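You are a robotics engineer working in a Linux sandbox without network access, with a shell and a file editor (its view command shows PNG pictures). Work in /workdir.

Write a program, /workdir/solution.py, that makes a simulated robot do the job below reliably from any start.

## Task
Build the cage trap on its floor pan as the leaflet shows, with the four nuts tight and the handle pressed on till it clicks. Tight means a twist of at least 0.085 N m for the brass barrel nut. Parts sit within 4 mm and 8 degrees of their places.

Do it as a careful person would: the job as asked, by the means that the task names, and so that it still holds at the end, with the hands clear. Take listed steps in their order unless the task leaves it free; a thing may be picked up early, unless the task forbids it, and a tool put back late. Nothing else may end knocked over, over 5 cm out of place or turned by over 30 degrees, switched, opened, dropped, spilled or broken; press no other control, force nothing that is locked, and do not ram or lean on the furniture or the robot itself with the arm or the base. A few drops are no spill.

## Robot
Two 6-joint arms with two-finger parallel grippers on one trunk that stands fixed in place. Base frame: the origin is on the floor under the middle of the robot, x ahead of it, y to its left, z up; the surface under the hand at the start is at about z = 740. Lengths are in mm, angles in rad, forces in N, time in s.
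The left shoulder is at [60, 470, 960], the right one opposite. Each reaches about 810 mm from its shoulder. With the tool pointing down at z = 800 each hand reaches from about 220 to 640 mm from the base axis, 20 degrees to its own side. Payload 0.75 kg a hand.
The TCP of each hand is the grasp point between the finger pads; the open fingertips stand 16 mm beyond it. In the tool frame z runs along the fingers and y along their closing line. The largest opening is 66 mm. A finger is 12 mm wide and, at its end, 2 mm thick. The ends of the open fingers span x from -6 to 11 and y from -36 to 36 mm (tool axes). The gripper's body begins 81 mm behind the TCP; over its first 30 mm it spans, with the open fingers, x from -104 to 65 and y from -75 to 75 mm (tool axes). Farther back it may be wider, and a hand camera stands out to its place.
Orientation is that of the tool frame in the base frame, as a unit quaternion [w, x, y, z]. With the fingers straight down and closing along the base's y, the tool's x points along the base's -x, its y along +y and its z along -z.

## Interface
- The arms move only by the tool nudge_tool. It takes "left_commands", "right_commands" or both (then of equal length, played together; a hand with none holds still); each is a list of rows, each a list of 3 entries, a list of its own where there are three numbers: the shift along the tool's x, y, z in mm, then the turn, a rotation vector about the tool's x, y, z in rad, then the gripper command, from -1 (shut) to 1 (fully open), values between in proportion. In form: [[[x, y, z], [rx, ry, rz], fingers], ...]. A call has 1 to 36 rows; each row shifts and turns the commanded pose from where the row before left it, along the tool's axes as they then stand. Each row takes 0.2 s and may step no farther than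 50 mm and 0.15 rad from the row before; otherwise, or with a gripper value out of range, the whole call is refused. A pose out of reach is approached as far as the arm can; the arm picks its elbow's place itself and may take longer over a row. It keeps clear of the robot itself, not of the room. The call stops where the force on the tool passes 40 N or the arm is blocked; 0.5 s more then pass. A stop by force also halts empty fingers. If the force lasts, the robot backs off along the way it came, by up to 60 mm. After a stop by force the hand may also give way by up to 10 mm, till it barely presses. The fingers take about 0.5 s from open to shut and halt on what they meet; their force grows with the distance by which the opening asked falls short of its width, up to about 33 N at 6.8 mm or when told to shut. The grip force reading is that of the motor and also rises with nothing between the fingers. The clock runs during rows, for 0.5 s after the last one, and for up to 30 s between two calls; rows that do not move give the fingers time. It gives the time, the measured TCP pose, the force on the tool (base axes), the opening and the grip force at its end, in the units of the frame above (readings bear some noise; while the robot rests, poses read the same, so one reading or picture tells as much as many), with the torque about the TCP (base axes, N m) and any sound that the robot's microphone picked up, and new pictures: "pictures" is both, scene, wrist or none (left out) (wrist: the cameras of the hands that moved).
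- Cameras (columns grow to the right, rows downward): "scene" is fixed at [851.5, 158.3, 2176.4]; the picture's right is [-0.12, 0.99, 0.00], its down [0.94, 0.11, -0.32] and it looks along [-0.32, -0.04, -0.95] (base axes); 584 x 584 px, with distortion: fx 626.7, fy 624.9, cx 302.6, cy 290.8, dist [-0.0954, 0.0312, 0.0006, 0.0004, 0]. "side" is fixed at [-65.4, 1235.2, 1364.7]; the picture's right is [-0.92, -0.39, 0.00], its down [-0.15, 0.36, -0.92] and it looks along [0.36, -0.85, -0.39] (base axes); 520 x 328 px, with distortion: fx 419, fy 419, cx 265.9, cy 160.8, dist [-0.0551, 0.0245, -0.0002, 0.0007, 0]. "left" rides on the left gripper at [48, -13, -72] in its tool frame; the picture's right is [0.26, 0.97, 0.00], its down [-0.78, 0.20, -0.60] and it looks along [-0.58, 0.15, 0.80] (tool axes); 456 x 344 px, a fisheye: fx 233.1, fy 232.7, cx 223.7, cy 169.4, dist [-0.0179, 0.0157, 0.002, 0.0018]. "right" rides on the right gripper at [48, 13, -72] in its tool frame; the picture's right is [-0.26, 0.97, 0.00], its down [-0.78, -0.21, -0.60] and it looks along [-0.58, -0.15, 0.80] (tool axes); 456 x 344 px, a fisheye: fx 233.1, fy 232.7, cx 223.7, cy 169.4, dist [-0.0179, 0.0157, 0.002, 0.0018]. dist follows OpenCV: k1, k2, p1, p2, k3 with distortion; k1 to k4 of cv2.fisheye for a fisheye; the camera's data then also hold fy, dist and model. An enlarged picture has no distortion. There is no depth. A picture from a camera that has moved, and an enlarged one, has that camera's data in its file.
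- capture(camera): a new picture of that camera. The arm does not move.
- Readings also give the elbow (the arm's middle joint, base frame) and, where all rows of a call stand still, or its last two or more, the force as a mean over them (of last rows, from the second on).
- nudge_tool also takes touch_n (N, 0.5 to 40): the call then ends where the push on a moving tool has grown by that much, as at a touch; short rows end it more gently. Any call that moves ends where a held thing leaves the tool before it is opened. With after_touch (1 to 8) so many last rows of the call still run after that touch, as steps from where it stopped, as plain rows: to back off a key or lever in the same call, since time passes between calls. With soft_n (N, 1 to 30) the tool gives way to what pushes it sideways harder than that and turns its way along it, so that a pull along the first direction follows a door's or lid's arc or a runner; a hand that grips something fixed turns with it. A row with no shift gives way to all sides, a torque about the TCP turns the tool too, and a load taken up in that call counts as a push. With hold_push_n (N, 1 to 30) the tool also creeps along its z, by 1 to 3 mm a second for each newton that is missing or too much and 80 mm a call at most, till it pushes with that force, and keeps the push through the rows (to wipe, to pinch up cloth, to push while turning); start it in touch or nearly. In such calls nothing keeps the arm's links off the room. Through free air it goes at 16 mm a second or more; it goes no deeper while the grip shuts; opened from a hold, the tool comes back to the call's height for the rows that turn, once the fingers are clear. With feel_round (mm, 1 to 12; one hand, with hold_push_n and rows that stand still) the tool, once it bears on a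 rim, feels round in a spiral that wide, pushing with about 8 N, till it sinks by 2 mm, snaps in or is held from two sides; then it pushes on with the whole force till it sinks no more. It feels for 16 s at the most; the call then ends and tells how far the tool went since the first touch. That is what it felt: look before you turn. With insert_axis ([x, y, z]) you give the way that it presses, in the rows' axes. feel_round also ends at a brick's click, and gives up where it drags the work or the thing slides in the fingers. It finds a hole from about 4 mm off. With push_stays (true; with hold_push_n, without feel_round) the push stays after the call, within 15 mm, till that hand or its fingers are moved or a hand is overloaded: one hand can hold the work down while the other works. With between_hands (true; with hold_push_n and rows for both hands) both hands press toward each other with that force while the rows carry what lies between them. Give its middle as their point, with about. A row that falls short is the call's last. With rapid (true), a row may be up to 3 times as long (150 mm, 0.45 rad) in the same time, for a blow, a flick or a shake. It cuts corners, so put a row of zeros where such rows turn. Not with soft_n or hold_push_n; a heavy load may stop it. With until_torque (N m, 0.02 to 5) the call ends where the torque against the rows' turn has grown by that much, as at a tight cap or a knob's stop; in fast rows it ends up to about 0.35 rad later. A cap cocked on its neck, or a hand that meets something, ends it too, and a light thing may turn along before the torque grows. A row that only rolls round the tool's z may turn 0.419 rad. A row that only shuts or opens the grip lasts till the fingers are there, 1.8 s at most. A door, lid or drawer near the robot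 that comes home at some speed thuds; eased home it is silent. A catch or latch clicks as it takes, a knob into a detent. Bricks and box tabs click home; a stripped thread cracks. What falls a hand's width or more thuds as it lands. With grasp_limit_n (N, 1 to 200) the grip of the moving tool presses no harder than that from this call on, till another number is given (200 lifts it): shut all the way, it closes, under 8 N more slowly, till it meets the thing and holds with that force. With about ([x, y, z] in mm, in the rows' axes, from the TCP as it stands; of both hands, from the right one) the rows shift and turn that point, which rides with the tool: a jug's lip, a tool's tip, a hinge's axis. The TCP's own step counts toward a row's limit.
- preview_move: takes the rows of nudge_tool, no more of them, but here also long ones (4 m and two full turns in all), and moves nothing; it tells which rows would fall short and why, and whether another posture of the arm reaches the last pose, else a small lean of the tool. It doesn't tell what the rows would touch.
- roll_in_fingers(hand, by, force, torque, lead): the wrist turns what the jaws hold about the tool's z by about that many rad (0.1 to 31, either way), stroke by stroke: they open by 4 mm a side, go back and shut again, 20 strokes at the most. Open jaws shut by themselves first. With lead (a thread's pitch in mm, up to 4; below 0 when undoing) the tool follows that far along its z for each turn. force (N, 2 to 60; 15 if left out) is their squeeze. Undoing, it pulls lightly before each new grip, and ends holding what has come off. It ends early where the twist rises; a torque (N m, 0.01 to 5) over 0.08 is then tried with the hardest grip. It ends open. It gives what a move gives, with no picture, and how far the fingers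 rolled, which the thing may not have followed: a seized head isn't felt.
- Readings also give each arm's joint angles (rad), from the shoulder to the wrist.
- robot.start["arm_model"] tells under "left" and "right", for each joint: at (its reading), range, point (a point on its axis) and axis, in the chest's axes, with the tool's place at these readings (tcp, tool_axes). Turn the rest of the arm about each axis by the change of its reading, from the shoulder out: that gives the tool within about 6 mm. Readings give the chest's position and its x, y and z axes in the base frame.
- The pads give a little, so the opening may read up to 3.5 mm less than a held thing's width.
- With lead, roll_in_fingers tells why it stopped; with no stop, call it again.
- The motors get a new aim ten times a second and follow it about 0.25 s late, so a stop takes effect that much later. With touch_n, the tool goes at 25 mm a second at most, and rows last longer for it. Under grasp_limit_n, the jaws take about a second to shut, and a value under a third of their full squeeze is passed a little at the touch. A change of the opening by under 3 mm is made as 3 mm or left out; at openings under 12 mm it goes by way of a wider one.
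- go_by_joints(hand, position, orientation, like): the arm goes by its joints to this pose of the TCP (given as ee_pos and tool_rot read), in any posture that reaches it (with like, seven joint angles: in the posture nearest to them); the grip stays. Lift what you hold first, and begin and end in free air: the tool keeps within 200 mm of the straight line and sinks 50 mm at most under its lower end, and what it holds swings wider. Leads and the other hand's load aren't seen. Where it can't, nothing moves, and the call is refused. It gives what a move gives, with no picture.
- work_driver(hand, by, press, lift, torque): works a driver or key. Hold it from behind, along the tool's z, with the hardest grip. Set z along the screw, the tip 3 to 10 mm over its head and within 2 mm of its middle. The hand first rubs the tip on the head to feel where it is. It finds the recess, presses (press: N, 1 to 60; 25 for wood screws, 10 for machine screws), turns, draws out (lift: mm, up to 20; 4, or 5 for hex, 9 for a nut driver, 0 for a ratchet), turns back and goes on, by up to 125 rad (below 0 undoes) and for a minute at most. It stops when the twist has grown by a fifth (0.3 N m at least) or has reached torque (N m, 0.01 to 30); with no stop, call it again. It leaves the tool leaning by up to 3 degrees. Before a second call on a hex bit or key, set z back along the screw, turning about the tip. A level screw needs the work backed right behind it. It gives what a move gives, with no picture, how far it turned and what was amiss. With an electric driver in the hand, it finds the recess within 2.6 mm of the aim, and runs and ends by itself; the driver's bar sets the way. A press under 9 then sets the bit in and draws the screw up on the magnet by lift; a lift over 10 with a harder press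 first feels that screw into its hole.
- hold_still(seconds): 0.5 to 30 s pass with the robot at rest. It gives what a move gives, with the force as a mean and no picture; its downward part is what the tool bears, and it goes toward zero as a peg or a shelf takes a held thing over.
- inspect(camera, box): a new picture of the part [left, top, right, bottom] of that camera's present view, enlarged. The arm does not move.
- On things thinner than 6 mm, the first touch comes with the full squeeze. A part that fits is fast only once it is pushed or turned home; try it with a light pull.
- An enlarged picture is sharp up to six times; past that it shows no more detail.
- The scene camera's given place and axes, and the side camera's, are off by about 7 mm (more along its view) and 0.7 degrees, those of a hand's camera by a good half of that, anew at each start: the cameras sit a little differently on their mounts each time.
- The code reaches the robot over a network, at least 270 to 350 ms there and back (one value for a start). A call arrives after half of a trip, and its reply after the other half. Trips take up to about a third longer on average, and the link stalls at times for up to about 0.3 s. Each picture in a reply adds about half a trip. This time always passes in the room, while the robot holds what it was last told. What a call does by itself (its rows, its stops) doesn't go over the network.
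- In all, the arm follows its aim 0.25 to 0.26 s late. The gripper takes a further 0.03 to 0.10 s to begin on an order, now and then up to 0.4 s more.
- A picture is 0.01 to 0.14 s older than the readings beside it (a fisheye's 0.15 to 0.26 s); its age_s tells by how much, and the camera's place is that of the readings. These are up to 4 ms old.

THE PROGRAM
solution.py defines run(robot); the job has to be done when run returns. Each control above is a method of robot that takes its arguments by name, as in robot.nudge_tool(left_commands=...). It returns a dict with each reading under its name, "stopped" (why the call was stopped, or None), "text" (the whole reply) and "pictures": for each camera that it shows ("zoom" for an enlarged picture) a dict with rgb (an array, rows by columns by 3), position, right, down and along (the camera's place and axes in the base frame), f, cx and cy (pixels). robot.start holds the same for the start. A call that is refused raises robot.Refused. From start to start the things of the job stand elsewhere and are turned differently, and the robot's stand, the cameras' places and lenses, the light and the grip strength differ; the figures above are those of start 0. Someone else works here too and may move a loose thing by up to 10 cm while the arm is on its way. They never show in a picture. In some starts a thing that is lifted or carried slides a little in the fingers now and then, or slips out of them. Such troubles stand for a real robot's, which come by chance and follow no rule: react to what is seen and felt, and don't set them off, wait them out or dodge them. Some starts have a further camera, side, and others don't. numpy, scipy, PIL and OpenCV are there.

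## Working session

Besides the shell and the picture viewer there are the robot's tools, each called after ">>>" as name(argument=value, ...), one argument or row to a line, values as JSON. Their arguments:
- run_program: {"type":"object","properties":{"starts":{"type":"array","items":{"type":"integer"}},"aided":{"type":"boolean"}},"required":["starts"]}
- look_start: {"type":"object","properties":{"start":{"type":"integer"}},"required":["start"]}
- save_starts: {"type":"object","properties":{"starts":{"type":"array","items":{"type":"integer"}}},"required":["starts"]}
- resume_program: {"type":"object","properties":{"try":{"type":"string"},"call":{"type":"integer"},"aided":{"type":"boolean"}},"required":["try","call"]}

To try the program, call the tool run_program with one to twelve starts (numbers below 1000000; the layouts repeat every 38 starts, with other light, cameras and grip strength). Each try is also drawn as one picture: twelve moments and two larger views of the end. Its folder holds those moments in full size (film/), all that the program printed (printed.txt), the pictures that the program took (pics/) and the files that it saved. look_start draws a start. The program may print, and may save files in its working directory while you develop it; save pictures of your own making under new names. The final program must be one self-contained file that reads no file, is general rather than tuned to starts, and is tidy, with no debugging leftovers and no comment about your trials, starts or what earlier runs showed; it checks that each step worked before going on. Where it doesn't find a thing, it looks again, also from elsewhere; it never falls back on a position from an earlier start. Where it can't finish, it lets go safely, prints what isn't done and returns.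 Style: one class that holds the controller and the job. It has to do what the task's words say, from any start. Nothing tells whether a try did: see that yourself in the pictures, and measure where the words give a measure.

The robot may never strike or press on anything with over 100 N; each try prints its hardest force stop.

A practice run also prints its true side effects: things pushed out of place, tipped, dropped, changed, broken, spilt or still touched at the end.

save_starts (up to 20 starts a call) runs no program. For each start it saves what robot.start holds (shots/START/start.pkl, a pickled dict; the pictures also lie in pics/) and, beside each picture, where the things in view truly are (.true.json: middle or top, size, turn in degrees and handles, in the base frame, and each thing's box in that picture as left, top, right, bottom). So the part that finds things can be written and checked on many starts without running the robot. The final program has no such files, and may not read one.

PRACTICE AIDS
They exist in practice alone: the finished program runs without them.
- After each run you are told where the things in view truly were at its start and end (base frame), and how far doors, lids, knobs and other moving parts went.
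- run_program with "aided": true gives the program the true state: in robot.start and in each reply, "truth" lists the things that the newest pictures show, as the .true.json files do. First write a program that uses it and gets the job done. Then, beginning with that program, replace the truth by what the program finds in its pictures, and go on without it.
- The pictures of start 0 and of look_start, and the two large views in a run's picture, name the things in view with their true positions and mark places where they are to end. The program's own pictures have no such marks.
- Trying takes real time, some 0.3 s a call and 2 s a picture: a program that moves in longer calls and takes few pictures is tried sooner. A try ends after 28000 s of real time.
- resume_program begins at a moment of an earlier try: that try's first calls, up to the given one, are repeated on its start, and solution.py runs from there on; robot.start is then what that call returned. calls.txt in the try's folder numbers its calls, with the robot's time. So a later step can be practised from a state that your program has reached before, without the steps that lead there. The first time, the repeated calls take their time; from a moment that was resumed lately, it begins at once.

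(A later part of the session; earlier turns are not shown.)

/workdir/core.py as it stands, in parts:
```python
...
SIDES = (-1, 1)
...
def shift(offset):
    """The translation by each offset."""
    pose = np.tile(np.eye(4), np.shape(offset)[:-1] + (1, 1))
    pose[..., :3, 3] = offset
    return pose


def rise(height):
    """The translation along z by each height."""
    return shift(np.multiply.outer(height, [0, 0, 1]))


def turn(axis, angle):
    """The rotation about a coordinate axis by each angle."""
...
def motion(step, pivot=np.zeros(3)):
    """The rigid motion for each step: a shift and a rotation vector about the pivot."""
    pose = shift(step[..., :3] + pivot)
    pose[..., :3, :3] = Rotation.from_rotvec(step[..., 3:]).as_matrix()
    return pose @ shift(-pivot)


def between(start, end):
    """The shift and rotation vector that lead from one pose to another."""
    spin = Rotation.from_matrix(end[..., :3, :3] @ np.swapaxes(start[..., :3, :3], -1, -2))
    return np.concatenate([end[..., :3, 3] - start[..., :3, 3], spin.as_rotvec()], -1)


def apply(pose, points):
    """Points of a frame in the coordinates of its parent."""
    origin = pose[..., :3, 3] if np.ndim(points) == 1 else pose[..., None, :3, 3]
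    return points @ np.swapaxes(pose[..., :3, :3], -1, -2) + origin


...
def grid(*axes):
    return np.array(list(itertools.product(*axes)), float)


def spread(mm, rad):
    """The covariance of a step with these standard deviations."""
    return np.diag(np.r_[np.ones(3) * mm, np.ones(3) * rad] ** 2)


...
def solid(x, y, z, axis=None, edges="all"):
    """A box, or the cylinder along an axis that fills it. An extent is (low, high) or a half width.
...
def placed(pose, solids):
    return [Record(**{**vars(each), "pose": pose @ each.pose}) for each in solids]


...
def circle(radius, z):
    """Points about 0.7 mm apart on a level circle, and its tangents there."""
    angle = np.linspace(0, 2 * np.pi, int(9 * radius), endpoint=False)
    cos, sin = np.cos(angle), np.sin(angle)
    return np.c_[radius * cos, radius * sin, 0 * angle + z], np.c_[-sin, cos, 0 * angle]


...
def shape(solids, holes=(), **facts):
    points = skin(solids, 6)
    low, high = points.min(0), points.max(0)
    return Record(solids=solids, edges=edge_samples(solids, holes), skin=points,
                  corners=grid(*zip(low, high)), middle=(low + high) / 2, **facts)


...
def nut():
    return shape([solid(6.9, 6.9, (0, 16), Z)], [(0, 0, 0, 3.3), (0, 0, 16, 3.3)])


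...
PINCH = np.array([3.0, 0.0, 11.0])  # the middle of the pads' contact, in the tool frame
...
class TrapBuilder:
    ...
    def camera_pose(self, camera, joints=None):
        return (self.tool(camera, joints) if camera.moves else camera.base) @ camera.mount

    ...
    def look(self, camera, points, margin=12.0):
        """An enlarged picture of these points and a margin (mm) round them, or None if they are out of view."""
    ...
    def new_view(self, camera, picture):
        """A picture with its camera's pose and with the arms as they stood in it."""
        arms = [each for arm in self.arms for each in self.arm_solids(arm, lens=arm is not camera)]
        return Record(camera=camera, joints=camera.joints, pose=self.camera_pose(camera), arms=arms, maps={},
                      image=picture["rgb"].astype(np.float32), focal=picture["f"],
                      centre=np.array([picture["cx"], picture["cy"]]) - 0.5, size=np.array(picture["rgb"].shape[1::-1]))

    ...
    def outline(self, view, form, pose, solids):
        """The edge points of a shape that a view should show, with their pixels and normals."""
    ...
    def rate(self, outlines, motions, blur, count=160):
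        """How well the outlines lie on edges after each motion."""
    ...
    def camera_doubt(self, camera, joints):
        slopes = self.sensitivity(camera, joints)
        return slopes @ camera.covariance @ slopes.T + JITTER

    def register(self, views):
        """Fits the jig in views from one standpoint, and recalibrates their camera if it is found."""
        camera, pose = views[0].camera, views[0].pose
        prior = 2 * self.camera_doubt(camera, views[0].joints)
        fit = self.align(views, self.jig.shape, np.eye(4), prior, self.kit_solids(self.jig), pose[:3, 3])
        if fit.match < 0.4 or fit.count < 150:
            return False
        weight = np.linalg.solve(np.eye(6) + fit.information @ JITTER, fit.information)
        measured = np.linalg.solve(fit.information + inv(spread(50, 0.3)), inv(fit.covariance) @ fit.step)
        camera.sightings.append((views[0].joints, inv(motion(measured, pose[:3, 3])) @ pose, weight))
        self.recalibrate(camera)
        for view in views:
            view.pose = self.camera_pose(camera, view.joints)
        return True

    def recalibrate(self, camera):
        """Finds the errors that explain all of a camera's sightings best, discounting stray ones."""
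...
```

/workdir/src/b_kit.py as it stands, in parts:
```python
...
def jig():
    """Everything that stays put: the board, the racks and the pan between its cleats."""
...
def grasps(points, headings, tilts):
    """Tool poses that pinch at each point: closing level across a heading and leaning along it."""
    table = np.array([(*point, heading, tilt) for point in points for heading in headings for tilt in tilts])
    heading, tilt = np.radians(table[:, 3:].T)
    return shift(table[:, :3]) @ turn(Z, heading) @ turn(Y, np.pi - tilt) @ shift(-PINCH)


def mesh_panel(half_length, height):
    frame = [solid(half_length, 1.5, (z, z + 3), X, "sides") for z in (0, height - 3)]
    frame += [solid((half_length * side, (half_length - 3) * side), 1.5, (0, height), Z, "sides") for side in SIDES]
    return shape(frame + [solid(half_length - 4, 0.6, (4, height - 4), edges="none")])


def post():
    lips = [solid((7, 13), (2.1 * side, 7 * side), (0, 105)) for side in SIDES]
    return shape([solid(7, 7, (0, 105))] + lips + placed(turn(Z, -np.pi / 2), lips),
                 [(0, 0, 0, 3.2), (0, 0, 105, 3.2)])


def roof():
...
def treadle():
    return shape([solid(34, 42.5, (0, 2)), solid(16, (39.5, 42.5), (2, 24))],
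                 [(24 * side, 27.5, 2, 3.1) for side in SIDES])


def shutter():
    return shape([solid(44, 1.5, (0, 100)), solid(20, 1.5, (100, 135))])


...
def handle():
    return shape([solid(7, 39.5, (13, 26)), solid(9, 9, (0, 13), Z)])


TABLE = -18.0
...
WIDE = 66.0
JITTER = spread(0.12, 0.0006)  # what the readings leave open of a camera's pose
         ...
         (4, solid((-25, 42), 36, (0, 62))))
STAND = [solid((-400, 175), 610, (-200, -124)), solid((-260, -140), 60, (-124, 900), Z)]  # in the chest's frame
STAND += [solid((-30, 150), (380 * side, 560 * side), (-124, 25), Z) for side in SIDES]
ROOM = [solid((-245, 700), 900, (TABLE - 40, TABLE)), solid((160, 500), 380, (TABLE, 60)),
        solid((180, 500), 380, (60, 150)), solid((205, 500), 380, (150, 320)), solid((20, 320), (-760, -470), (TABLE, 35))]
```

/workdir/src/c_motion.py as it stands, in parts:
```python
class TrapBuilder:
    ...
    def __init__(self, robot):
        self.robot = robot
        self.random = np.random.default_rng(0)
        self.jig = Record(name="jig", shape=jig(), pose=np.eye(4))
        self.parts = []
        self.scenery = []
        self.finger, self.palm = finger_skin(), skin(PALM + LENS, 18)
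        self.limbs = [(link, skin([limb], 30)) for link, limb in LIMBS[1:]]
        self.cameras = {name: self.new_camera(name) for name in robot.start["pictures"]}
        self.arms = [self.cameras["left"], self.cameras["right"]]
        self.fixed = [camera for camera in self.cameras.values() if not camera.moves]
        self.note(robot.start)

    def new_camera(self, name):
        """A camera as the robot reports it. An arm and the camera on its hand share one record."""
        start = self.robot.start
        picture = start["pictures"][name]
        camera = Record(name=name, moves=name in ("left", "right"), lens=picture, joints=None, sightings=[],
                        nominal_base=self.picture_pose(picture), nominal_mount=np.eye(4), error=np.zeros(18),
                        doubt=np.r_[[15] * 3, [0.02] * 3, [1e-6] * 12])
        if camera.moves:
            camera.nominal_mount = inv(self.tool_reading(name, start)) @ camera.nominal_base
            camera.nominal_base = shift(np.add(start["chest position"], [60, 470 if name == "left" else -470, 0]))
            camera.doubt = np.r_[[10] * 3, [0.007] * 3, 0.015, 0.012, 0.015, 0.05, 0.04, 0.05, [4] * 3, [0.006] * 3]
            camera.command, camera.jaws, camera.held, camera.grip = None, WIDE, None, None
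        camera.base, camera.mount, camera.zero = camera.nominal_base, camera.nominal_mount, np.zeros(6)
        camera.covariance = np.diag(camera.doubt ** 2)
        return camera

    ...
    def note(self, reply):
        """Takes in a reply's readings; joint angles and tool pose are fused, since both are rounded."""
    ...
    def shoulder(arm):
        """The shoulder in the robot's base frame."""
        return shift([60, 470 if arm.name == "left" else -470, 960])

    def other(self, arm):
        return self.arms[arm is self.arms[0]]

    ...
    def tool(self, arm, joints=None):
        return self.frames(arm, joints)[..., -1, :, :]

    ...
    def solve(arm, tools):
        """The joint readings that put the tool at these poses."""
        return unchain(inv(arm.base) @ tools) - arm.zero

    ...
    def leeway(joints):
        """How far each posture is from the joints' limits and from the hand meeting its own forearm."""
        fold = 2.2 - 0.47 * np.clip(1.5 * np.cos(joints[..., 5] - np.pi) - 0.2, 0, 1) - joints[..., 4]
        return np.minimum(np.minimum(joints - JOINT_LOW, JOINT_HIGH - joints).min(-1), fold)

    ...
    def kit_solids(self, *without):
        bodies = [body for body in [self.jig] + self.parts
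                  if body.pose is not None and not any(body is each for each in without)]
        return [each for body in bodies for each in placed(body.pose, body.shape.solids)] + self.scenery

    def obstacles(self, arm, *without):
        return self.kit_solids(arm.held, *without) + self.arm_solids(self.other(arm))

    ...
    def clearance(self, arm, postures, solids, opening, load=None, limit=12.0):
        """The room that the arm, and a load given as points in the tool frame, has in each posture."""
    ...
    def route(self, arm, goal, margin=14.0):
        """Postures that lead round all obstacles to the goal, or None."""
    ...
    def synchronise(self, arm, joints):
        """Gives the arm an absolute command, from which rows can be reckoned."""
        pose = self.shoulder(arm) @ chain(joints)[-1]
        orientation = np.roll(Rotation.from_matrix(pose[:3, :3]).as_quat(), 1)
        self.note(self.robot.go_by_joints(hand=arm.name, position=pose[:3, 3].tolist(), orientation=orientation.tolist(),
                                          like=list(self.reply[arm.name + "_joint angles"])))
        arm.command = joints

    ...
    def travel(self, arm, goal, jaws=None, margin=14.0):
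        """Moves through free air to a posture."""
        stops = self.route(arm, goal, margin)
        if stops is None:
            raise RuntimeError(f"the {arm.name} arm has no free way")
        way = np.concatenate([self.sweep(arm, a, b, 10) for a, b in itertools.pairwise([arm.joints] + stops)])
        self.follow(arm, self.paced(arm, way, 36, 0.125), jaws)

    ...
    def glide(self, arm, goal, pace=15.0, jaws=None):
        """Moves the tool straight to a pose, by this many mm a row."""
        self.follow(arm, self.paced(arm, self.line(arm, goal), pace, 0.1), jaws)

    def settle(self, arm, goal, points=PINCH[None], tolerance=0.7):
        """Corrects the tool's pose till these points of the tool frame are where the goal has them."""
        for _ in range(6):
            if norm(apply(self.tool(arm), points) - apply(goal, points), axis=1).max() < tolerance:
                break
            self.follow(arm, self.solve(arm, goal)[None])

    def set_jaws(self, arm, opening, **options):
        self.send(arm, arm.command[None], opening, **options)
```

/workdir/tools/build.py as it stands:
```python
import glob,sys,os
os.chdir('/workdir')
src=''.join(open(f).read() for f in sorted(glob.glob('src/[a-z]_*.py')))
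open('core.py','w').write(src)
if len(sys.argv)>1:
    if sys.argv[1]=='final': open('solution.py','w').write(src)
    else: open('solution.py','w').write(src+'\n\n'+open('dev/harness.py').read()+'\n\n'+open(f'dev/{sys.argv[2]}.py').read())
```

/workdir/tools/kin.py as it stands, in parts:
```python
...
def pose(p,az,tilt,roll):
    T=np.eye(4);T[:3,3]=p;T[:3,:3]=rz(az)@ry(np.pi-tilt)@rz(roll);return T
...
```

```bash
cd /workdir && python3 - <<'E'
import re
p='src/c_motion.py'; s=open(p).read()
s=s.replace('''shift(np.add(start["chest position"], [60, 470 if name == "left" else -470, 0]))''','self.shoulder(camera)')
open(p,'w').write(s)
p='src/b_kit.py'; s=open(p).read()
s=s.replace('''STAND = [solid((-400, 175), 610, (-200, -124)), solid((-260, -140), 60, (-124, 900), Z)]  # in the chest's frame
STAND += [solid((-30, 150), (380 * side, 560 * side), (-124, 25), Z) for side in SIDES]''','''STAND = [solid((-400, 175), 610, (760, 836)), solid((-260, -140), 60, (836, 1800), Z)]  # in the robot's base frame
STAND += [solid((-30, 150), (380 * side, 560 * side), (836, 985), Z) for side in SIDES]''')
open(p,'w').write(s)
E
cat > src/e_calib.py <<'E'
    @staticmethod
    def rest_posture(arm):
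        side = 1 if arm.name == "left" else -1
        return np.array([0.8 * side, -0.25, 1.85, 0, 1.5, 0])

    def park(self, arm):
        if abs(arm.joints - self.rest_posture(arm)).max() > 0.1:
            self.travel(arm, self.rest_posture(arm))

    def find_jig(self):
        """Searches the table for the jig and moves the origin of all poses to it."""
        for arm in self.arms:
            self.synchronise(arm, self.rest_posture(arm))
        middle = shift([550, 0, 740 - TABLE])
        steps = grid(np.arange(-200, 201, 10), np.arange(-300, 301, 10), [0], [0], [0], np.arange(-0.4, 0.41, 0.04))
        for camera in self.fixed * 2:
            view = self.look(camera, apply(middle, self.jig.shape.corners), 200)
            lines = [self.outline(view, self.jig.shape, middle, [])]
            motions = motion(steps, middle[:3, 3])
            scores = np.concatenate([self.rate(lines, batch, 2, 300) for batch in np.array_split(motions, 60)])
            guess = motions[scores.argmax()] @ middle
            fit = self.align([view], self.jig.shape, guess, spread([10, 10, 20], 0.02), [])
            if fit.match > 0.45:
                break
        else:
            raise RuntimeError("the jig is not to be seen")
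        eye = camera.base[:3, 3]
        yaw = np.arctan2(fit.pose[Y, X], fit.pose[X, X])
        to_kit = shift(apply(inv(fit.pose), eye)) @ turn(Z, -yaw) @ shift(-eye)
        self.scenery = ROOM + placed(to_kit, STAND)
        for camera in self.cameras.values():
            camera.base = camera.nominal_base = to_kit @ camera.nominal_base

    def survey(self, camera):
        """Enlarged pictures of the board and the table round it from a fixed camera."""
        tiles = [grid((-250, 190), (y - 190, y + 190), (0, 30)) for y in (-330, 0, 330)]
        views = [view for view in (self.look(camera, tile) for tile in tiles) if view]
        return views if views and self.register(views) else []

    def vantages(self, arm, target, ranges, elevations, count=1500):
        """Random postures from which the hand's camera has a point ahead of the fingers."""
        draw = self.random.uniform
        sights = (shift(target) @ turn(Z, draw(-np.pi, np.pi, count)) @ turn(Y, np.pi / 2 + draw(*elevations, count))
                  @ rise(-draw(*ranges, count)) @ turn(Z, draw(-np.pi, np.pi, count)))
        postures = self.solve(arm, sights @ turn(X, -0.38) @ inv(arm.mount))
        return postures[self.leeway(postures) > 0.1]

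    def calibrate(self, arm):
        """Looks at the pan from postures that tell most about the arm's errors, till these are known."""
        pan = grid((-85, 85), (-145, 145), (0, 100))
        for _ in range(20):
            postures = self.vantages(arm, [0, 0, 30], (250, 380), (0.6, 1.5))[:80]
            doubts = np.array([self.camera_doubt(arm, joints) for joints in postures])
            if len(arm.sightings) >= 7 and np.median(np.trace(doubts[:, :3, :3], axis1=1, axis2=2)) < 0.4 ** 2:
                return
            worth = np.linalg.slogdet(doubts + 4 * JITTER)[1] - 0.4 * abs(postures - arm.joints).max(1)
            margin = 50.0 if len(arm.sightings) < 3 else 25.0
            for joints in postures[np.argsort(-worth)]:
                room = self.clearance(arm, joints, self.obstacles(arm), WIDE, limit=margin + 1)[0]
                if room > margin and self.route(arm, joints, margin):
                    self.travel(arm, joints, margin=margin)
                    self.register([self.look(arm, pan)])
                    break
        raise RuntimeError(f"the {arm.name} arm could not be calibrated")

E
cat > dev/harness.py <<'E'
import os, pickle, time, traceback, sys
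np.set_printoptions(precision=2, suppress=True, linewidth=200)
START = int(os.getcwd().rsplit('start', 1)[1].split('_')[0]) if 'start' in os.getcwd() else -1


class Proxy:
    def __init__(self, robot):
        self._r = robot; self.start = robot.start; self.Refused = robot.Refused; self.n = 0; self.t = 0; self.truth = robot.start.get('truth')
        self.f = open('replies.txt', 'w')

    def __getattr__(self, k):
        def call(**kw):
            r = getattr(self._r, k)(**kw); self.n += 1; self.t = r.get('t', self.t)
            if r.get('truth'): self.truth = r['truth']
            extra = [l for l in r['text'].split('\n') if l and not l.startswith(('left_', 'right_', 't:', 'chest', 'truth'))]
            self.f.write(f"{self.n} {k} t={self.t} {' | '.join(extra)[:600]}\n"); self.f.flush()
            if 'ound' in r['text'] and k != 'inspect': log('SOUND', [l for l in extra if 'ound' in l])
            return r
        return call


LOG = open('log.txt', 'w'); T0 = time.time(); PX = None
def log(*a):
    print(f"[{PX.n if PX else 0} t{PX.t if PX else 0:.0f} w{time.time()-T0:.0f}]", *[round(float(x), 2) if isinstance(x, (float, np.floating)) else x for x in a], file=LOG, flush=True)


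class Dev(TrapBuilder):
    shot = 0

    def __init__(self, robot):
        global PX
        PX = Proxy(robot)
        super().__init__(PX)

    def draw(self, views, form, pose, solids, tag, before=None):
        ims = []
        state = self.random.bit_generator.state
        for v in views:
            im = np.ascontiguousarray(v.image[:, :, ::-1].astype(np.uint8))
            if form is not None:
                for p, col in ((before, (255, 255, 0)), (pose, (0, 0, 255))):
                    if p is not None:
                        for u, w in self.outline(v, form, p, solids).pixels: cv2.circle(im, (int(u * 16), int(w * 16)), 10, col, -1, cv2.LINE_AA, 4)
            cv2.putText(im, f'{PX.n} {tag} {v.camera.name}', (3, 12), 0, .45, (0, 255, 255), 1)
            ims.append(cv2.resize(im, (456 * im.shape[1] // im.shape[0], 456), interpolation=cv2.INTER_AREA))
        self.random.bit_generator.state = state
        os.makedirs('dbg', exist_ok=True); Dev.shot += 1
        if ims: cv2.imwrite(f'dbg/{PX.n:04d}_{Dev.shot:03d}_{tag.split()[0]}.jpg', np.hstack(ims), [1, 88])

    def register(self, views):
        p0 = views[0].pose; ok = super().register(views); f = self.lastfit
        log('register', views[0].camera.name, ok, 'match', f.match, f.count, 'step', f.step * [1, 1, 1, 1e3, 1e3, 1e3], 'moved', between(p0, views[0].pose) * [1, 1, 1, 1e3, 1e3, 1e3])
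        self.draw(views, self.jig.shape, np.eye(4), self.kit_solids(self.jig), 'reg %.2f' % f.match)
        return ok

    def align(self, *a, **k):
        self.lastfit = super().align(*a, **k); return self.lastfit

    def save(self, tag):
        d = {k: v for k, v in vars(self).items() if k not in ('robot', 'lastfit')}
        d['reply'] = {k: v for k, v in self.reply.items() if k != 'pictures'}
        os.makedirs('state', exist_ok=True); pickle.dump(d, open(f'state/{PX.n:04d}_{tag}.pkl', 'wb')); log('saved', tag)

    def load(self, path):
        vars(self).update(pickle.load(open(path, 'rb')))
E
cat > tools/t_reg.py <<'E'
import sys,os,time; sys.path.insert(0,'/workdir'); sys.path.insert(0,'/workdir/tools')
from core import *
import pickle,json,glob
np.set_printoptions(precision=2, suppress=True, linewidth=200)
class B(TrapBuilder):
    def align(self,*a,**k): self.f=super().align(*a,**k); return self.f
for st in (0,6,9,13):
    g=pickle.load(open(f'runs/006_start{st}/cal2.pkl','rb'))
    b=B(Record(start=pickle.load(open(f'shots/{st}/start.pkl','rb'))))
    for c in b.cameras.values(): c.base=c.nominal_base=shift(-g['K']+[5,-5,4])@c.nominal_base
    b.parts=[Record(shape=post(),pose=shift([-85,-200-62*k,0])) for k in range(4)]+[Record(shape=roof(),pose=shift([45,-300,12]))]
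    for arm in b.arms:
        E=[e for e in g['log'] if 'pic' in e and e['h']==arm.name]; out=[]; t=time.time()
        for e in E:
            b.note(e['r']); v=b.new_view(arm,e['pic']); e['v']=v; p0=v.pose; ok=b.register([v]); out.append('%.2f%s'%(b.f.match,'' if ok else '!'))
            if len(out)==8: e8=(arm.base,arm.zero,arm.mount)
        print(st,arm.name,'%.1fs'%((time.time()-t)/len(E)),' '.join(out)); print('  ',arm.error*np.r_[[1]*3,[1e3]*9,[1]*3,[1e3]*3])
        M=np.array([between(b.camera_pose(arm,q),p) for q,p,w in arm.sightings]); print('   chi',np.round([m@s[2]@m for m,s in zip(M,arm.sightings)]).astype(int))
        T=[b.tool(arm,e['v'].joints) for e in E]; C=[b.camera_pose(arm,e['v'].joints) for e in E]
        arm.base,arm.zero,arm.mount=e8; print('   tool err after 8',np.sqrt(np.mean([between(t,b.tool(arm,e['v'].joints))**2 for t,e in zip(T,E)],0))*[1,1,1,1e3,1e3,1e3])
        out=[]
        for e,c in list(zip(E,C))[::3]:
            arm.sightings=[]; arm.error*=0; b.recalibrate(arm); b.note(e['r']); v=b.new_view(arm,e['pic']); ok=b.register([v]); out.append('%.2f/%.1f'%(b.f.match,norm(between(c,v.pose)[:3])))
        print('   cold',' '.join(out))
E
python3 tools/build.py && OMP_NUM_THREADS=1 python3 tools/t_reg.py
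```

```text
0 left 0.2s 0.77 0.76 0.78 0.78 0.78 0.77 0.71 0.72 0.79 0.78 0.78 0.77 0.75 0.76 0.68 0.71 0.79 0.79 0.77 0.76 0.75 0.74 0.78 0.77 0.77 0.77 0.76 0.74 0.73 0.73 0.72 0.73
   [-5.43  2.86 -3.59  2.77 -4.14 -2.11 -9.69  3.45  0.02 39.11 -1.21 23.75 -5.33  0.77  4.48 -4.89  0.01  1.18]
   chi [ 1  0  2  2 18  1  6  3  2  0  1  1  2  1  4  3  0  1  1  1  1  2  1  2  1  1  1  1  2  1  1  1]
   tool err after 8 [0.17 0.53 0.89 0.27 0.74 0.35]
   cold 0.78/0.6 0.77/2.1 0.68/0.3 0.76/0.3 0.76/2.2 0.69/0.6 0.76/2.4 0.73/0.5 0.77/0.4 0.71/1.6 0.71/1.1
0 right 0.2s 0.72 0.71 0.70 0.72 0.75 0.74 0.68 0.68 0.74 0.72 0.66 0.64 0.77 0.76 0.70 0.69 0.73 0.72 0.76 0.73 0.81! 0.82! 0.74 0.73 0.71 0.69 0.77 0.78 0.74 0.76 0.70 0.69
   [ -5.25   6.93  -3.59  -2.63   3.29   2.13   9.77  -0.39  -5.83 -40.2    8.2  -30.29  -3.77   0.8   -5.67 -11.06  -5.82  -4.34]
   chi [0 1 7 1 1 1 1 1 4 1 1 1 1 2 1 1 5 2 0 1 1 2 1 1 1 3 3 2 1 2]
   tool err after 8 [0.3  0.12 0.17 0.91 0.71 0.82]
   cold 0.71/1.0 0.70/0.3 0.68/0.6 0.72/0.7 0.75/0.6 0.64/0.3 0.72/0.5 0.81/4.6 0.69/0.4 0.78/1.5 0.68/0.1
6 left 0.2s 0.60 0.64 0.63 0.67 0.69 0.68 0.68 0.69 0.65 0.65 0.68 0.70 0.69 0.69 0.70 0.70 0.72 0.72 0.74 0.74 0.70 0.70 0.70 0.70 0.76 0.75 0.74 0.75 0.75 0.74 0.74 0.74
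   [-17.66   8.    -4.57  -3.3   -4.84   4.76  21.84  12.4  -13.03 -77.31 -42.92 -60.64  -2.61   0.9   -5.3    0.16  -2.47  -2.56]
   chi [51 19  8  7  1  1 14 18  1  3  2  1  3 12  5  1 11  7  8 10  2  3  4  2  2  1  4  0 21 22  2  2]
   tool err after 8 [1.17 0.59 0.87 1.81 1.08 3.01]
   cold 0.60/2.9 0.66/2.5 0.65/2.2 0.65/0.7 0.68/0.6 0.71/0.5 0.74/1.0 0.69/2.4 0.74/1.3 0.74/1.1 0.72/0.9
6 right 0.2s 0.73 0.71 0.76 0.75 0.76 0.75 0.77 0.75 0.65 0.65 0.80 0.79 0.73 0.73 0.73 0.75 0.77 0.76 0.73 0.77 0.70 0.72 0.68 0.68 0.74 0.73 0.72 0.74 0.75 0.75 0.73 0.76
   [ -8.86   2.46  -2.36  -0.03 -10.27  -2.19 -10.03   6.94   4.94  41.86 -24.99 -10.75   1.62   7.18   2.06   2.69   4.58   2.97]
   chi [ 2  2  5  2  1  0  2 27 12  3 16 10  3  3  3  2  5  7  4 10  0  2  1  3  1  1  2  4  3  2  1  2]
   tool err after 8 [0.73 1.21 2.67 4.53 2.49 2.94]
   cold 0.72/1.2 0.75/1.8 0.75/2.9 0.60/0.4 0.67/1.0 0.70/0.5 0.73/1.4 0.65/1.7 0.72/0.3 0.67/1.1 0.74/0.8
9 left 0.2s 0.68 0.68 0.76 0.77 0.69 0.69 0.70 0.71 0.77 0.76 0.70 0.69 0.73 0.72 0.79 0.79 0.70 0.72 0.69 0.67 0.74 0.73 0.77 0.75 0.73 0.73 0.72 0.74 0.72 0.72 0.77 0.77
   [-14.57   4.81  -2.96   2.07  -6.34   0.33   1.54   5.28   4.58  -5.53 -55.63  46.76   2.12   1.18   4.14   6.46  -6.48  -4.24]
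   chi [ 5  1  2  4  1  4  2  3  4  3  3  4  4  2  3  2  1  4  4 12  2  2  2  2  1  2  1  3  1  1  3  1]
   tool err after 8 [0.36 0.2  0.52 0.61 0.53 1.05]
   cold 0.69/2.3 0.77/1.1 0.72/0.7 0.76/0.1 0.73/1.8 0.79/1.2 0.69/1.8 0.73/1.6 0.74/0.5 0.68/10.5 0.76/0.1
9 right 0.2s 0.78 0.79 0.71 0.74 0.79 0.79 0.76 0.77 0.69 0.69 0.76 0.76 0.75 0.74 0.76 0.78 0.75 0.74 0.74 0.78 0.78 0.74 0.76 0.74 0.70 0.67 0.77 0.79 0.79 0.80 0.67 0.66
   [-1.69  4.37 -3.27  1.18  9.02  0.34  1.55 -6.71 -2.92 -3.38 21.16 35.   -1.65 -2.83  5.86  2.19 -4.55 -2.51]
   chi [ 2  1  1 27  2  1  0  2  1  2  1  2  1  1  3  1  1  1  1  1  1  5  2 17  4  1  0  1  1  1  2  1]
   tool err after 8 [0.34 0.32 1.19 0.62 0.88 0.75]
   cold 0.79/1.5 0.72/0.7 0.76/1.6 0.69/0.8 0.74/0.5 0.77/0.9 0.77/1.0 0.75/1.5 0.69/0.5 0.77/1.0 0.68/0.6
13 left 0.2s 0.71 0.75 0.70 0.71 0.71 0.72 0.75 0.76 0.72 0.71 0.77 0.77 0.79 0.78 0.78 0.78 0.69 0.74 0.79 0.79 0.72 0.72 0.78 0.79 0.75 0.73 0.74 0.71 0.72 0.72 0.75 0.74
   [ -4.24   5.24  -3.24   0.41  -1.82  -0.1   -0.48   1.2    0.21  -0.12   3.98 -99.12  -1.42   3.45   4.36  -1.03  -2.8   -3.67]
   chi [ 9  5 22  2  3 49  2  4  1  3  1  1  5  2  1  1 11  3 10  2  1  2  2  0  2  3  1 56  2  1  9  5]
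   tool err after 8 [0.28 0.18 0.27 0.6  0.8  0.84]
   cold 0.73/0.3 0.54/16.2 0.73/1.1 0.70/1.0 0.74/1.3 0.77/0.7 0.80/0.5 0.71/1.0 0.73/1.8 0.69/1.4 0.75/1.4
13 right 0.2s 0.76 0.78 0.70 0.71 0.76 0.76 0.75 0.75 0.77 0.78 0.76 0.76 0.72 0.71 0.74 0.74 0.73 0.75 0.73 0.73 0.74 0.74 0.79 0.76 0.77 0.76 0.64 0.65 0.76 0.75 0.79 0.79
   [ -5.59   0.7   -6.32   7.01   1.86  -3.96 -18.19   4.08 -19.74  72.33  27.2  -13.95  -1.61   0.58  -1.54   2.49   3.19   2.35]
   chi [ 5  2  3  1  3  1 14  2  2  1  2  0  5  1  5  1  5  3  1  5  9 10  3  4  2  3  2  1  5  1  2  1]
   tool err after 8 [0.89 0.58 1.43 1.18 2.48 3.  ]
   cold 0.78/0.9 0.70/0.6 0.74/0.6 0.68/1.6 0.74/1.6 0.74/0.5 0.70/1.7 0.76/2.7 0.78/1.1 0.63/0.2 0.79/1.1
```

```bash
cd /workdir && cat > dev/e1.py <<'E'
class E(Dev):
    def part(self, name, form, pose, mass=0.02):
        form.mass = mass; p = Record(name=name, shape=form, pose=pose); self.parts.append(p); return p

    def measure(self, part, cams, prior, tag='', points=None):
        pts = apply(part.pose, part.shape.corners if points is None else points)
        views = [v for v in (self.look(c, pts) for c in cams) if v]
        solids = self.kit_solids(part)
        fit = self.align(views, part.shape, part.pose, prior, solids)
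        self.draw(views, part.shape, fit.pose, solids, f'{part.name} {tag} {fit.match:.2f}')
        log('measure', part.name, tag, fit.match, fit.count, 'pos', fit.pose[:3, 3], 'rot', np.degrees(between(np.eye(4), fit.pose)[3:]), 'step', fit.step * [1, 1, 1, 57, 57, 57], 'sd', np.sqrt(np.diag(fit.covariance)) * [1, 1, 1, 57, 57, 57])
        part.pose = fit.pose
        for a in self.arms:
            if a.held is part: a.grip = inv(self.tool(a)) @ part.pose

    def watch(self, arm, target):
        P = self.vantages(arm, target, (280, 340), (0.3, 0.6), 6000)
        s = 1 if arm.name == 'left' else -1
        for q in P[np.argsort(-s * self.tool(arm, P)[:, 1, 3] + 20 * abs(P[:, 5]))]:
            if self.clearance(arm, q, self.obstacles(arm), WIDE, limit=21)[0] > 20 and self.route(arm, q): return self.travel(arm, q)

    def st(self, arm, tag, goal=None):
        r = self.reply; n = arm.name
        log(tag, 'pinch', apply(self.tool(arm), PINCH), 'err' , between(goal, self.tool(arm)) * [1, 1, 1, 1e3, 1e3, 1e3] if goal is not None else '', 'open', arm.opening, 'ff', r[n + '_finger_force'], 'F', r[n + '_ft_force'], 'T', r[n + '_wrist_torque'])

    def to(self, arm, T, tag, pace=10, settle=True):
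        self.glide(arm, T, pace); self.st(arm, tag, T)
        if settle:
            n = PX.n; self.settle(arm, T, tolerance=0.6); self.st(arm, f' settled {PX.n - n}', T)

    def pick(self, arm, part, G, width):
        self.travel(arm, self.solve(arm, part.pose @ G @ rise(-60)), WIDE)
        self.measure(part, [arm, self.fixed[0]], spread(2, 0.03), 'pre')
        self.glide(arm, part.pose @ G, 15, min(width + 22, 66)); self.st(arm, 'at', part.pose @ G); self.settle(arm, part.pose @ G)
        self.set_jaws(arm, 0); self.st(arm, 'shut', part.pose @ G)
        arm.held, arm.grip = part, inv(self.tool(arm)) @ part.pose
        self.to(arm, rise(50) @ self.tool(arm), 'lift', settle=False)

    def place(self, arm, goal, entry, rest=True):
        part = arm.held; both = [arm, self.other(arm)]
        self.travel(arm, self.solve(arm, rise(entry + 15) @ goal @ inv(arm.grip)))
        self.measure(part, both, spread(2, 0.04), 'held')
        self.to(arm, rise(entry + 2) @ goal @ inv(arm.grip), 'hover')
        self.measure(part, both, spread(1, 0.02), 'hover')
        self.to(arm, rise(max(entry - 10, 0)) @ goal @ inv(arm.grip), 'entered', 3, False)
        self.measure(part, both, spread(1, 0.02), 'entered')
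        if rest:
            self.to(arm, rise(-3) @ goal @ inv(arm.grip), 'down', 8, False)
            self.measure(part, both, spread(1, 0.02), 'down')

    def release(self, arm):
        part = arm.held; arm.held = None; self.set_jaws(arm, arm.opening + 12); self.st(arm, 'open')
        self.glide(arm, self.tool(arm) @ rise(-60)); self.set_jaws(arm, WIDE)
        self.measure(part, [arm, self.other(arm)], spread(2, 0.03), 'placed')


def run(robot):
    b = E(robot); L, R = b.arms
    try:
        posts = [b.part(f'post{k}', post(), shift([-85, -200 - 62 * k, 0]), .05) for k in range(4)]
        rf = b.part('roof', roof(), shift([45, -300, 12]), .1)
        tr = b.part('treadle', treadle(), shift([-145, 122.5, 8]))
        gd = b.part('guard', mesh_panel(38, 62), shift([-105, 315, 0]))
        ep = b.part('end', mesh_panel(44, 100), shift([-105, 385, 0]))
        sh = b.part('shutter', shutter(), shift([-105, 245, 0]))
        lp = [b.part('long', mesh_panel(102, 100), shift([x, 300, 0]) @ turn(Z, np.pi / 2)) for x in (20, 85)]
        nt = b.part('nut', nut(), shift([-197, -248, 0]))
        hd = b.part('handle', handle(), shift([-176, -127, 0]) @ turn(Z, -0.55))
        b.find_jig(); log('jig', b.lastfit.match, L.base[:3, 3])
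        b.survey(b.fixed[0])
        for a in b.arms:
            b.calibrate(a); b.park(a); log('cal', a.error * np.r_[[1] * 3, [1e3] * 9, [1] * 3, [1e3] * 3])
        b.save('cal')
        if START == 0:
            b.watch(L, [-52, -110, 110])
            b.pick(R, nt, grasps([(0, 0, 9)], [0], [0])[0], 14)
            goal = shift([-52, -110, 111]); b.place(R, goal, 11, False); b.save('nuton')
            R.held = None
            for k in range(8):
                b.note(b.robot.roll_in_fingers(hand='right', by=6.28, force=15, lead=1.0, torque=0.12)); b.st(R, 'rolled')
                b.measure(nt, [L], spread([1, 1, 3], 0.02), 'rolled')
        if START == 38:
            b.watch(L, [-52, -110, 110]); p = posts[0]
            G = grasps([(3, 0, 100)], [0], [0])[0]
            b.travel(R, b.solve(R, p.pose @ G @ rise(-60)), 45)
            for d in (0, 8, 16, 30):
                b.to(R, p.pose @ shift([-3, -3, -d]) @ G, 'depth'); b.set_jaws(R, 0); b.st(R, f'depth {d}'); b.set_jaws(R, 45)
            b.glide(R, p.pose @ G @ rise(-60))
            b.pick(R, p, grasps([(0, -3, 88)], [0], [0])[0], 20)
            b.place(R, shift([-52, -110, 3]) @ turn(Z, np.pi / 2), 119); b.release(R)
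            b.pick(R, posts[1], grasps([(3, 0, 92)], [-90], [35])[0], 20)
            b.place(R, shift([52, -110, 3]) @ turn(Z, np.pi), 119); b.release(R)
        if START == 76:
            b.watch(R, [0, 20, 30])
            b.pick(L, tr, grasps([(0, 41, 12)], [0], [0])[0], 3)
            b.place(L, shift([0, -7.5, 3]), 11); b.release(L)
            b.pick(L, gd, grasps([(0, 0, 50)], [0], [0])[0], 3)
            b.place(L, shift([0, 52, 3]), 14); b.release(L)
            b.pick(L, lp[0], grasps([(50, 0, 88)], [180], [35])[0], 3)
            b.place(L, shift([-52, 0, 30]) @ turn(Z, np.pi / 2), 80, False)
        if START == 114:
            b.watch(L, [0, -100, 110])
            b.pick(R, hd, grasps([(0, 0, 19)], [-90], [0])[0], 14)
            goal = shift([45, -280, 32]); b.place(R, goal, 12, False); b.save('handle')
            T = goal @ inv(R.grip)
            for d in (5, 10, 15, 20, 25, 30): b.to(R, rise(-d) @ T, f'press {d}', 3, False)
            b.to(R, T, 'relax', 10, False); b.release(R); hd.pose = None
            b.pick(R, rf, grasps([(0, 6, 40)], [90], [30])[0], 16)
            b.place(R, shift([0, 0, 108]), 14, False)
    except Exception:
        log(traceback.format_exc()); print(traceback.format_exc()[-500:])
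E
python3 tools/build.py dev e1
```

```text
(no output)
```

>>> run_program(
  starts=[0,38,76,114],
)

```text
start 0: the program ran to its end; ended at 111 s after 47 calls; force stops 0; side effects: none; picture: runs/009_start0/film.png
truly, at the start (base frame, mm): yellow treadle middle [325.0, 182.0, 778.0], turned -90.0 degrees; orange bait cup middle [330.0, 31.0, 771.0], turned 30.0 degrees; grooved corner post middle [388.0, -143.0, 810.0], turned -90.0 degrees; grooved corner post middle [388.0, -205.0, 810.0], turned -90.0 degrees; grooved corner post middle [388.0, -267.0, 810.0], turned -90.0 degrees; grooved corner post middle [388.0, -329.0, 810.0], turned -90.0 degrees; long green side panel middle [555.0, 360.0, 808.0], turned -90.0 degrees; long green side panel middle [490.0, 360.0, 808.0], turned -90.0 degrees; green end panel middle [365.0, 445.0, 808.0], turned 0.0 degrees; low grey bait guard middle [365.0, 375.0, 789.0], turned 0.0 degrees; red drop shutter middle [365.0, 302.0, 825.0], turned 0.0 degrees; trap roof middle [515.0, -240.0, 786.0], turned -90.0 degrees; blue trigger lever middle [599.0, 102.0, 748.0], turned -88.0 degrees; brass barrel nut middle [273.0, -188.0, 766.0], turned 21.0 degrees; brass barrel nut middle [330.0, -280.0, 766.0], turned 32.0 degrees; brass barrel nut middle [424.0, -306.0, 766.0], turned -177.0 degrees
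truly, at the end (base frame, mm): yellow treadle middle [325.0, 182.0, 778.0], turned -90.0 degrees; orange bait cup middle [330.0, 31.0, 771.0], turned 30.0 degrees; grooved corner post middle [388.0, -143.0, 810.0], turned -90.0 degrees; grooved corner post middle [388.0, -205.0, 810.0], turned -90.0 degrees; grooved corner post middle [388.0, -267.0, 810.0], turned -90.0 degrees; grooved corner post middle [388.0, -329.0, 810.0], turned -90.0 degrees; long green side panel middle [555.0, 360.0, 808.0], turned -90.0 degrees; long green side panel middle [490.0, 360.0, 808.0], turned -90.0 degrees; green end panel middle [365.0, 445.0, 808.0], turned 0.0 degrees; low grey bait guard middle [365.0, 375.0, 789.0], turned 0.0 degrees; red drop shutter middle [365.0, 302.0, 825.0], turned 0.0 degrees; trap roof middle [515.0, -240.0, 786.0], turned -90.0 degrees; blue trigger lever middle [599.0, 102.0, 748.0], turned -88.0 degrees; brass barrel nut middle [273.0, -188.0, 766.0], turned 21.0 degrees; brass barrel nut middle [330.0, -280.0, 766.0], turned 32.0 degrees; brass barrel nut middle [424.0, -306.0, 766.0], turned -177.0 degrees
Traceback (most recent call last):
  File "solution.py", line 990, in run
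    b.calibrate(a); b.park(a); log('cal', a.error * np.r_[[1] * 3, [1e3] * 9, [1] * 3, [1e3] * 3])
    ~~~~~~~~~~~^^^
  File "solution.py", line 848, in calibrate
    raise RuntimeError(f"the {arm.name} arm could not be calibrated")
RuntimeError: the left arm could not be calibrated

start 38: the program ran to its end; ended at 127 s after 49 calls; force stops 0; side effects: none; picture: runs/009_start38/film.png
truly, at the start (base frame, mm): yellow treadle middle [325.0, 182.0, 778.0], turned -90.0 degrees; orange bait cup middle [330.0, 31.0, 771.0], turned 30.0 degrees; grooved corner post middle [388.0, -143.0, 810.0], turned -90.0 degrees; grooved corner post middle [388.0, -205.0, 810.0], turned -90.0 degrees; grooved corner post middle [388.0, -267.0, 810.0], turned -90.0 degrees; grooved corner post middle [388.0, -329.0, 810.0], turned -90.0 degrees; long green side panel middle [555.0, 360.0, 808.0], turned -90.0 degrees; long green side panel middle [490.0, 360.0, 808.0], turned -90.0 degrees; green end panel middle [365.0, 445.0, 808.0], turned 0.0 degrees; low grey bait guard middle [365.0, 375.0, 789.0], turned 0.0 degrees; red drop shutter middle [365.0, 302.0, 825.0], turned 0.0 degrees; trap roof middle [515.0, -240.0, 786.0], turned -90.0 degrees; blue trigger lever middle [599.0, 102.0, 748.0], turned -88.0 degrees; brass barrel nut middle [273.0, -188.0, 766.0], turned 21.0 degrees; brass barrel nut middle [330.0, -280.0, 766.0], turned 32.0 degrees; brass barrel nut middle [424.0, -306.0, 766.0], turned -177.0 degrees
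truly, at the end (base frame, mm): yellow treadle middle [325.0, 182.0, 778.0], turned -90.0 degrees; orange bait cup middle [330.0, 31.0, 771.0], turned 30.0 degrees; grooved corner post middle [388.0, -143.0, 810.0], turned -90.0 degrees; grooved corner post middle [388.0, -205.0, 810.0], turned -90.0 degrees; grooved corner post middle [388.0, -267.0, 810.0], turned -90.0 degrees; grooved corner post middle [388.0, -329.0, 810.0], turned -90.0 degrees; long green side panel middle [555.0, 360.0, 808.0], turned -90.0 degrees; long green side panel middle [490.0, 360.0, 808.0], turned -90.0 degrees; green end panel middle [365.0, 445.0, 808.0], turned 0.0 degrees; low grey bait guard middle [365.0, 375.0, 789.0], turned 0.0 degrees; red drop shutter middle [365.0, 302.0, 825.0], turned 0.0 degrees; trap roof middle [515.0, -240.0, 786.0], turned -90.0 degrees; blue trigger lever middle [599.0, 102.0, 748.0], turned -88.0 degrees; brass barrel nut middle [273.0, -188.0, 766.0], turned 21.0 degrees; brass barrel nut middle [330.0, -280.0, 766.0], turned 32.0 degrees; brass barrel nut middle [424.0, -306.0, 766.0], turned -177.0 degrees
Traceback (most recent call last):
  File "solution.py", line 990, in run
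    b.calibrate(a); b.park(a); log('cal', a.error * np.r_[[1] * 3, [1e3] * 9, [1] * 3, [1e3] * 3])
    ~~~~~~~~~~~^^^
  File "solution.py", line 848, in calibrate
    raise RuntimeError(f"the {arm.name} arm could not be calibrated")
RuntimeError: the left arm could not be calibrated

start 76: the program ran to its end; ended at 117 s after 47 calls; force stops 0; side effects: none; picture: runs/009_start76/film.png
truly, at the start (base frame, mm): yellow treadle middle [325.0, 182.0, 778.0], turned -90.0 degrees; orange bait cup middle [330.0, 31.0, 771.0], turned 30.0 degrees; grooved corner post middle [388.0, -143.0, 810.0], turned -90.0 degrees; grooved corner post middle [388.0, -205.0, 810.0], turned -90.0 degrees; grooved corner post middle [388.0, -267.0, 810.0], turned -90.0 degrees; grooved corner post middle [388.0, -329.0, 810.0], turned -90.0 degrees; long green side panel middle [555.0, 360.0, 808.0], turned -90.0 degrees; long green side panel middle [490.0, 360.0, 808.0], turned -90.0 degrees; green end panel middle [365.0, 445.0, 808.0], turned 0.0 degrees; low grey bait guard middle [365.0, 375.0, 789.0], turned 0.0 degrees; red drop shutter middle [365.0, 302.0, 825.0], turned 0.0 degrees; trap roof middle [515.0, -240.0, 786.0], turned -90.0 degrees; blue trigger lever middle [599.0, 102.0, 748.0], turned -88.0 degrees; brass barrel nut middle [273.0, -188.0, 766.0], turned 21.0 degrees; brass barrel nut middle [330.0, -280.0, 766.0], turned 32.0 degrees; brass barrel nut middle [424.0, -306.0, 766.0], turned -177.0 degrees
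truly, at the end (base frame, mm): yellow treadle middle [325.0, 182.0, 778.0], turned -90.0 degrees; orange bait cup middle [330.0, 31.0, 771.0], turned 30.0 degrees; grooved corner post middle [388.0, -143.0, 810.0], turned -90.0 degrees; grooved corner post middle [388.0, -205.0, 810.0], turned -90.0 degrees; grooved corner post middle [388.0, -267.0, 810.0], turned -90.0 degrees; grooved corner post middle [388.0, -329.0, 810.0], turned -90.0 degrees; long green side panel middle [555.0, 360.0, 808.0], turned -90.0 degrees; long green side panel middle [490.0, 360.0, 808.0], turned -90.0 degrees; green end panel middle [365.0, 445.0, 808.0], turned 0.0 degrees; low grey bait guard middle [365.0, 375.0, 789.0], turned 0.0 degrees; red drop shutter middle [365.0, 302.0, 825.0], turned 0.0 degrees; trap roof middle [515.0, -240.0, 786.0], turned -90.0 degrees; blue trigger lever middle [599.0, 102.0, 748.0], turned -88.0 degrees; brass barrel nut middle [273.0, -188.0, 766.0], turned 21.0 degrees; brass barrel nut middle [330.0, -280.0, 766.0], turned 32.0 degrees; brass barrel nut middle [424.0, -306.0, 766.0], turned -177.0 degrees
Traceback (most recent call last):
  File "solution.py", line 990, in run
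    b.calibrate(a); b.park(a); log('cal', a.error * np.r_[[1] * 3, [1e3] * 9, [1] * 3, [1e3] * 3])
    ~~~~~~~~~~~^^^
  File "solution.py", line 848, in calibrate
    raise RuntimeError(f"the {arm.name} arm could not be calibrated")
RuntimeError: the left arm could not be calibrated

start 114: the program ran to its end; ended at 117 s after 48 calls; force stops 0; side effects: none; picture: runs/009_start114/film.png
truly, at the start (base frame, mm): yellow treadle middle [325.0, 182.0, 778.0], turned -90.0 degrees; orange bait cup middle [330.0, 31.0, 771.0], turned 30.0 degrees; grooved corner post middle [388.0, -143.0, 810.0], turned -90.0 degrees; grooved corner post middle [388.0, -205.0, 810.0], turned -90.0 degrees; grooved corner post middle [388.0, -267.0, 810.0], turned -90.0 degrees; grooved corner post middle [388.0, -329.0, 810.0], turned -90.0 degrees; long green side panel middle [555.0, 360.0, 808.0], turned -90.0 degrees; long green side panel middle [490.0, 360.0, 808.0], turned -90.0 degrees; green end panel middle [365.0, 445.0, 808.0], turned 0.0 degrees; low grey bait guard middle [365.0, 375.0, 789.0], turned 0.0 degrees; red drop shutter middle [365.0, 302.0, 825.0], turned 0.0 degrees; trap roof middle [515.0, -240.0, 786.0], turned -90.0 degrees; blue trigger lever middle [599.0, 102.0, 748.0], turned -88.0 degrees; brass barrel nut middle [273.0, -188.0, 766.0], turned 21.0 degrees; brass barrel nut middle [330.0, -280.0, 766.0], turned 32.0 degrees; brass barrel nut middle [424.0, -306.0, 766.0], turned -177.0 degrees
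truly, at the end (base frame, mm): yellow treadle middle [325.0, 182.0, 778.0], turned -90.0 degrees; orange bait cup middle [330.0, 31.0, 771.0], turned 30.0 degrees; grooved corner post middle [388.0, -143.0, 810.0], turned -90.0 degrees; grooved corner post middle [388.0, -205.0, 810.0], turned -90.0 degrees; grooved corner post middle [388.0, -267.0, 810.0], turned -90.0 degrees; grooved corner post middle [388.0, -329.0, 810.0], turned -90.0 degrees; long green side panel middle [555.0, 360.0, 808.0], turned -90.0 degrees; long green side panel middle [490.0, 360.0, 808.0], turned -90.0 degrees; green end panel middle [365.0, 445.0, 808.0], turned 0.0 degrees; low grey bait guard middle [365.0, 375.0, 789.0], turned 0.0 degrees; red drop shutter middle [365.0, 302.0, 825.0], turned 0.0 degrees; trap roof middle [515.0, -240.0, 786.0], turned -90.0 degrees; blue trigger lever middle [599.0, 102.0, 748.0], turned -88.0 degrees; brass barrel nut middle [273.0, -188.0, 766.0], turned 21.0 degrees; brass barrel nut middle [330.0, -280.0, 766.0], turned 32.0 degrees; brass barrel nut middle [424.0, -306.0, 766.0], turned -177.0 degrees
Traceback (most recent call last):
  File "solution.py", line 990, in run
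    b.calibrate(a); b.park(a); log('cal', a.error * np.r_[[1] * 3, [1e3] * 9, [1] * 3, [1e3] * 3])
    ~~~~~~~~~~~^^^
  File "solution.py", line 848, in calibrate
    raise RuntimeError(f"the {arm.name} arm could not be calibrated")
RuntimeError: the left arm could not be calibrated
```

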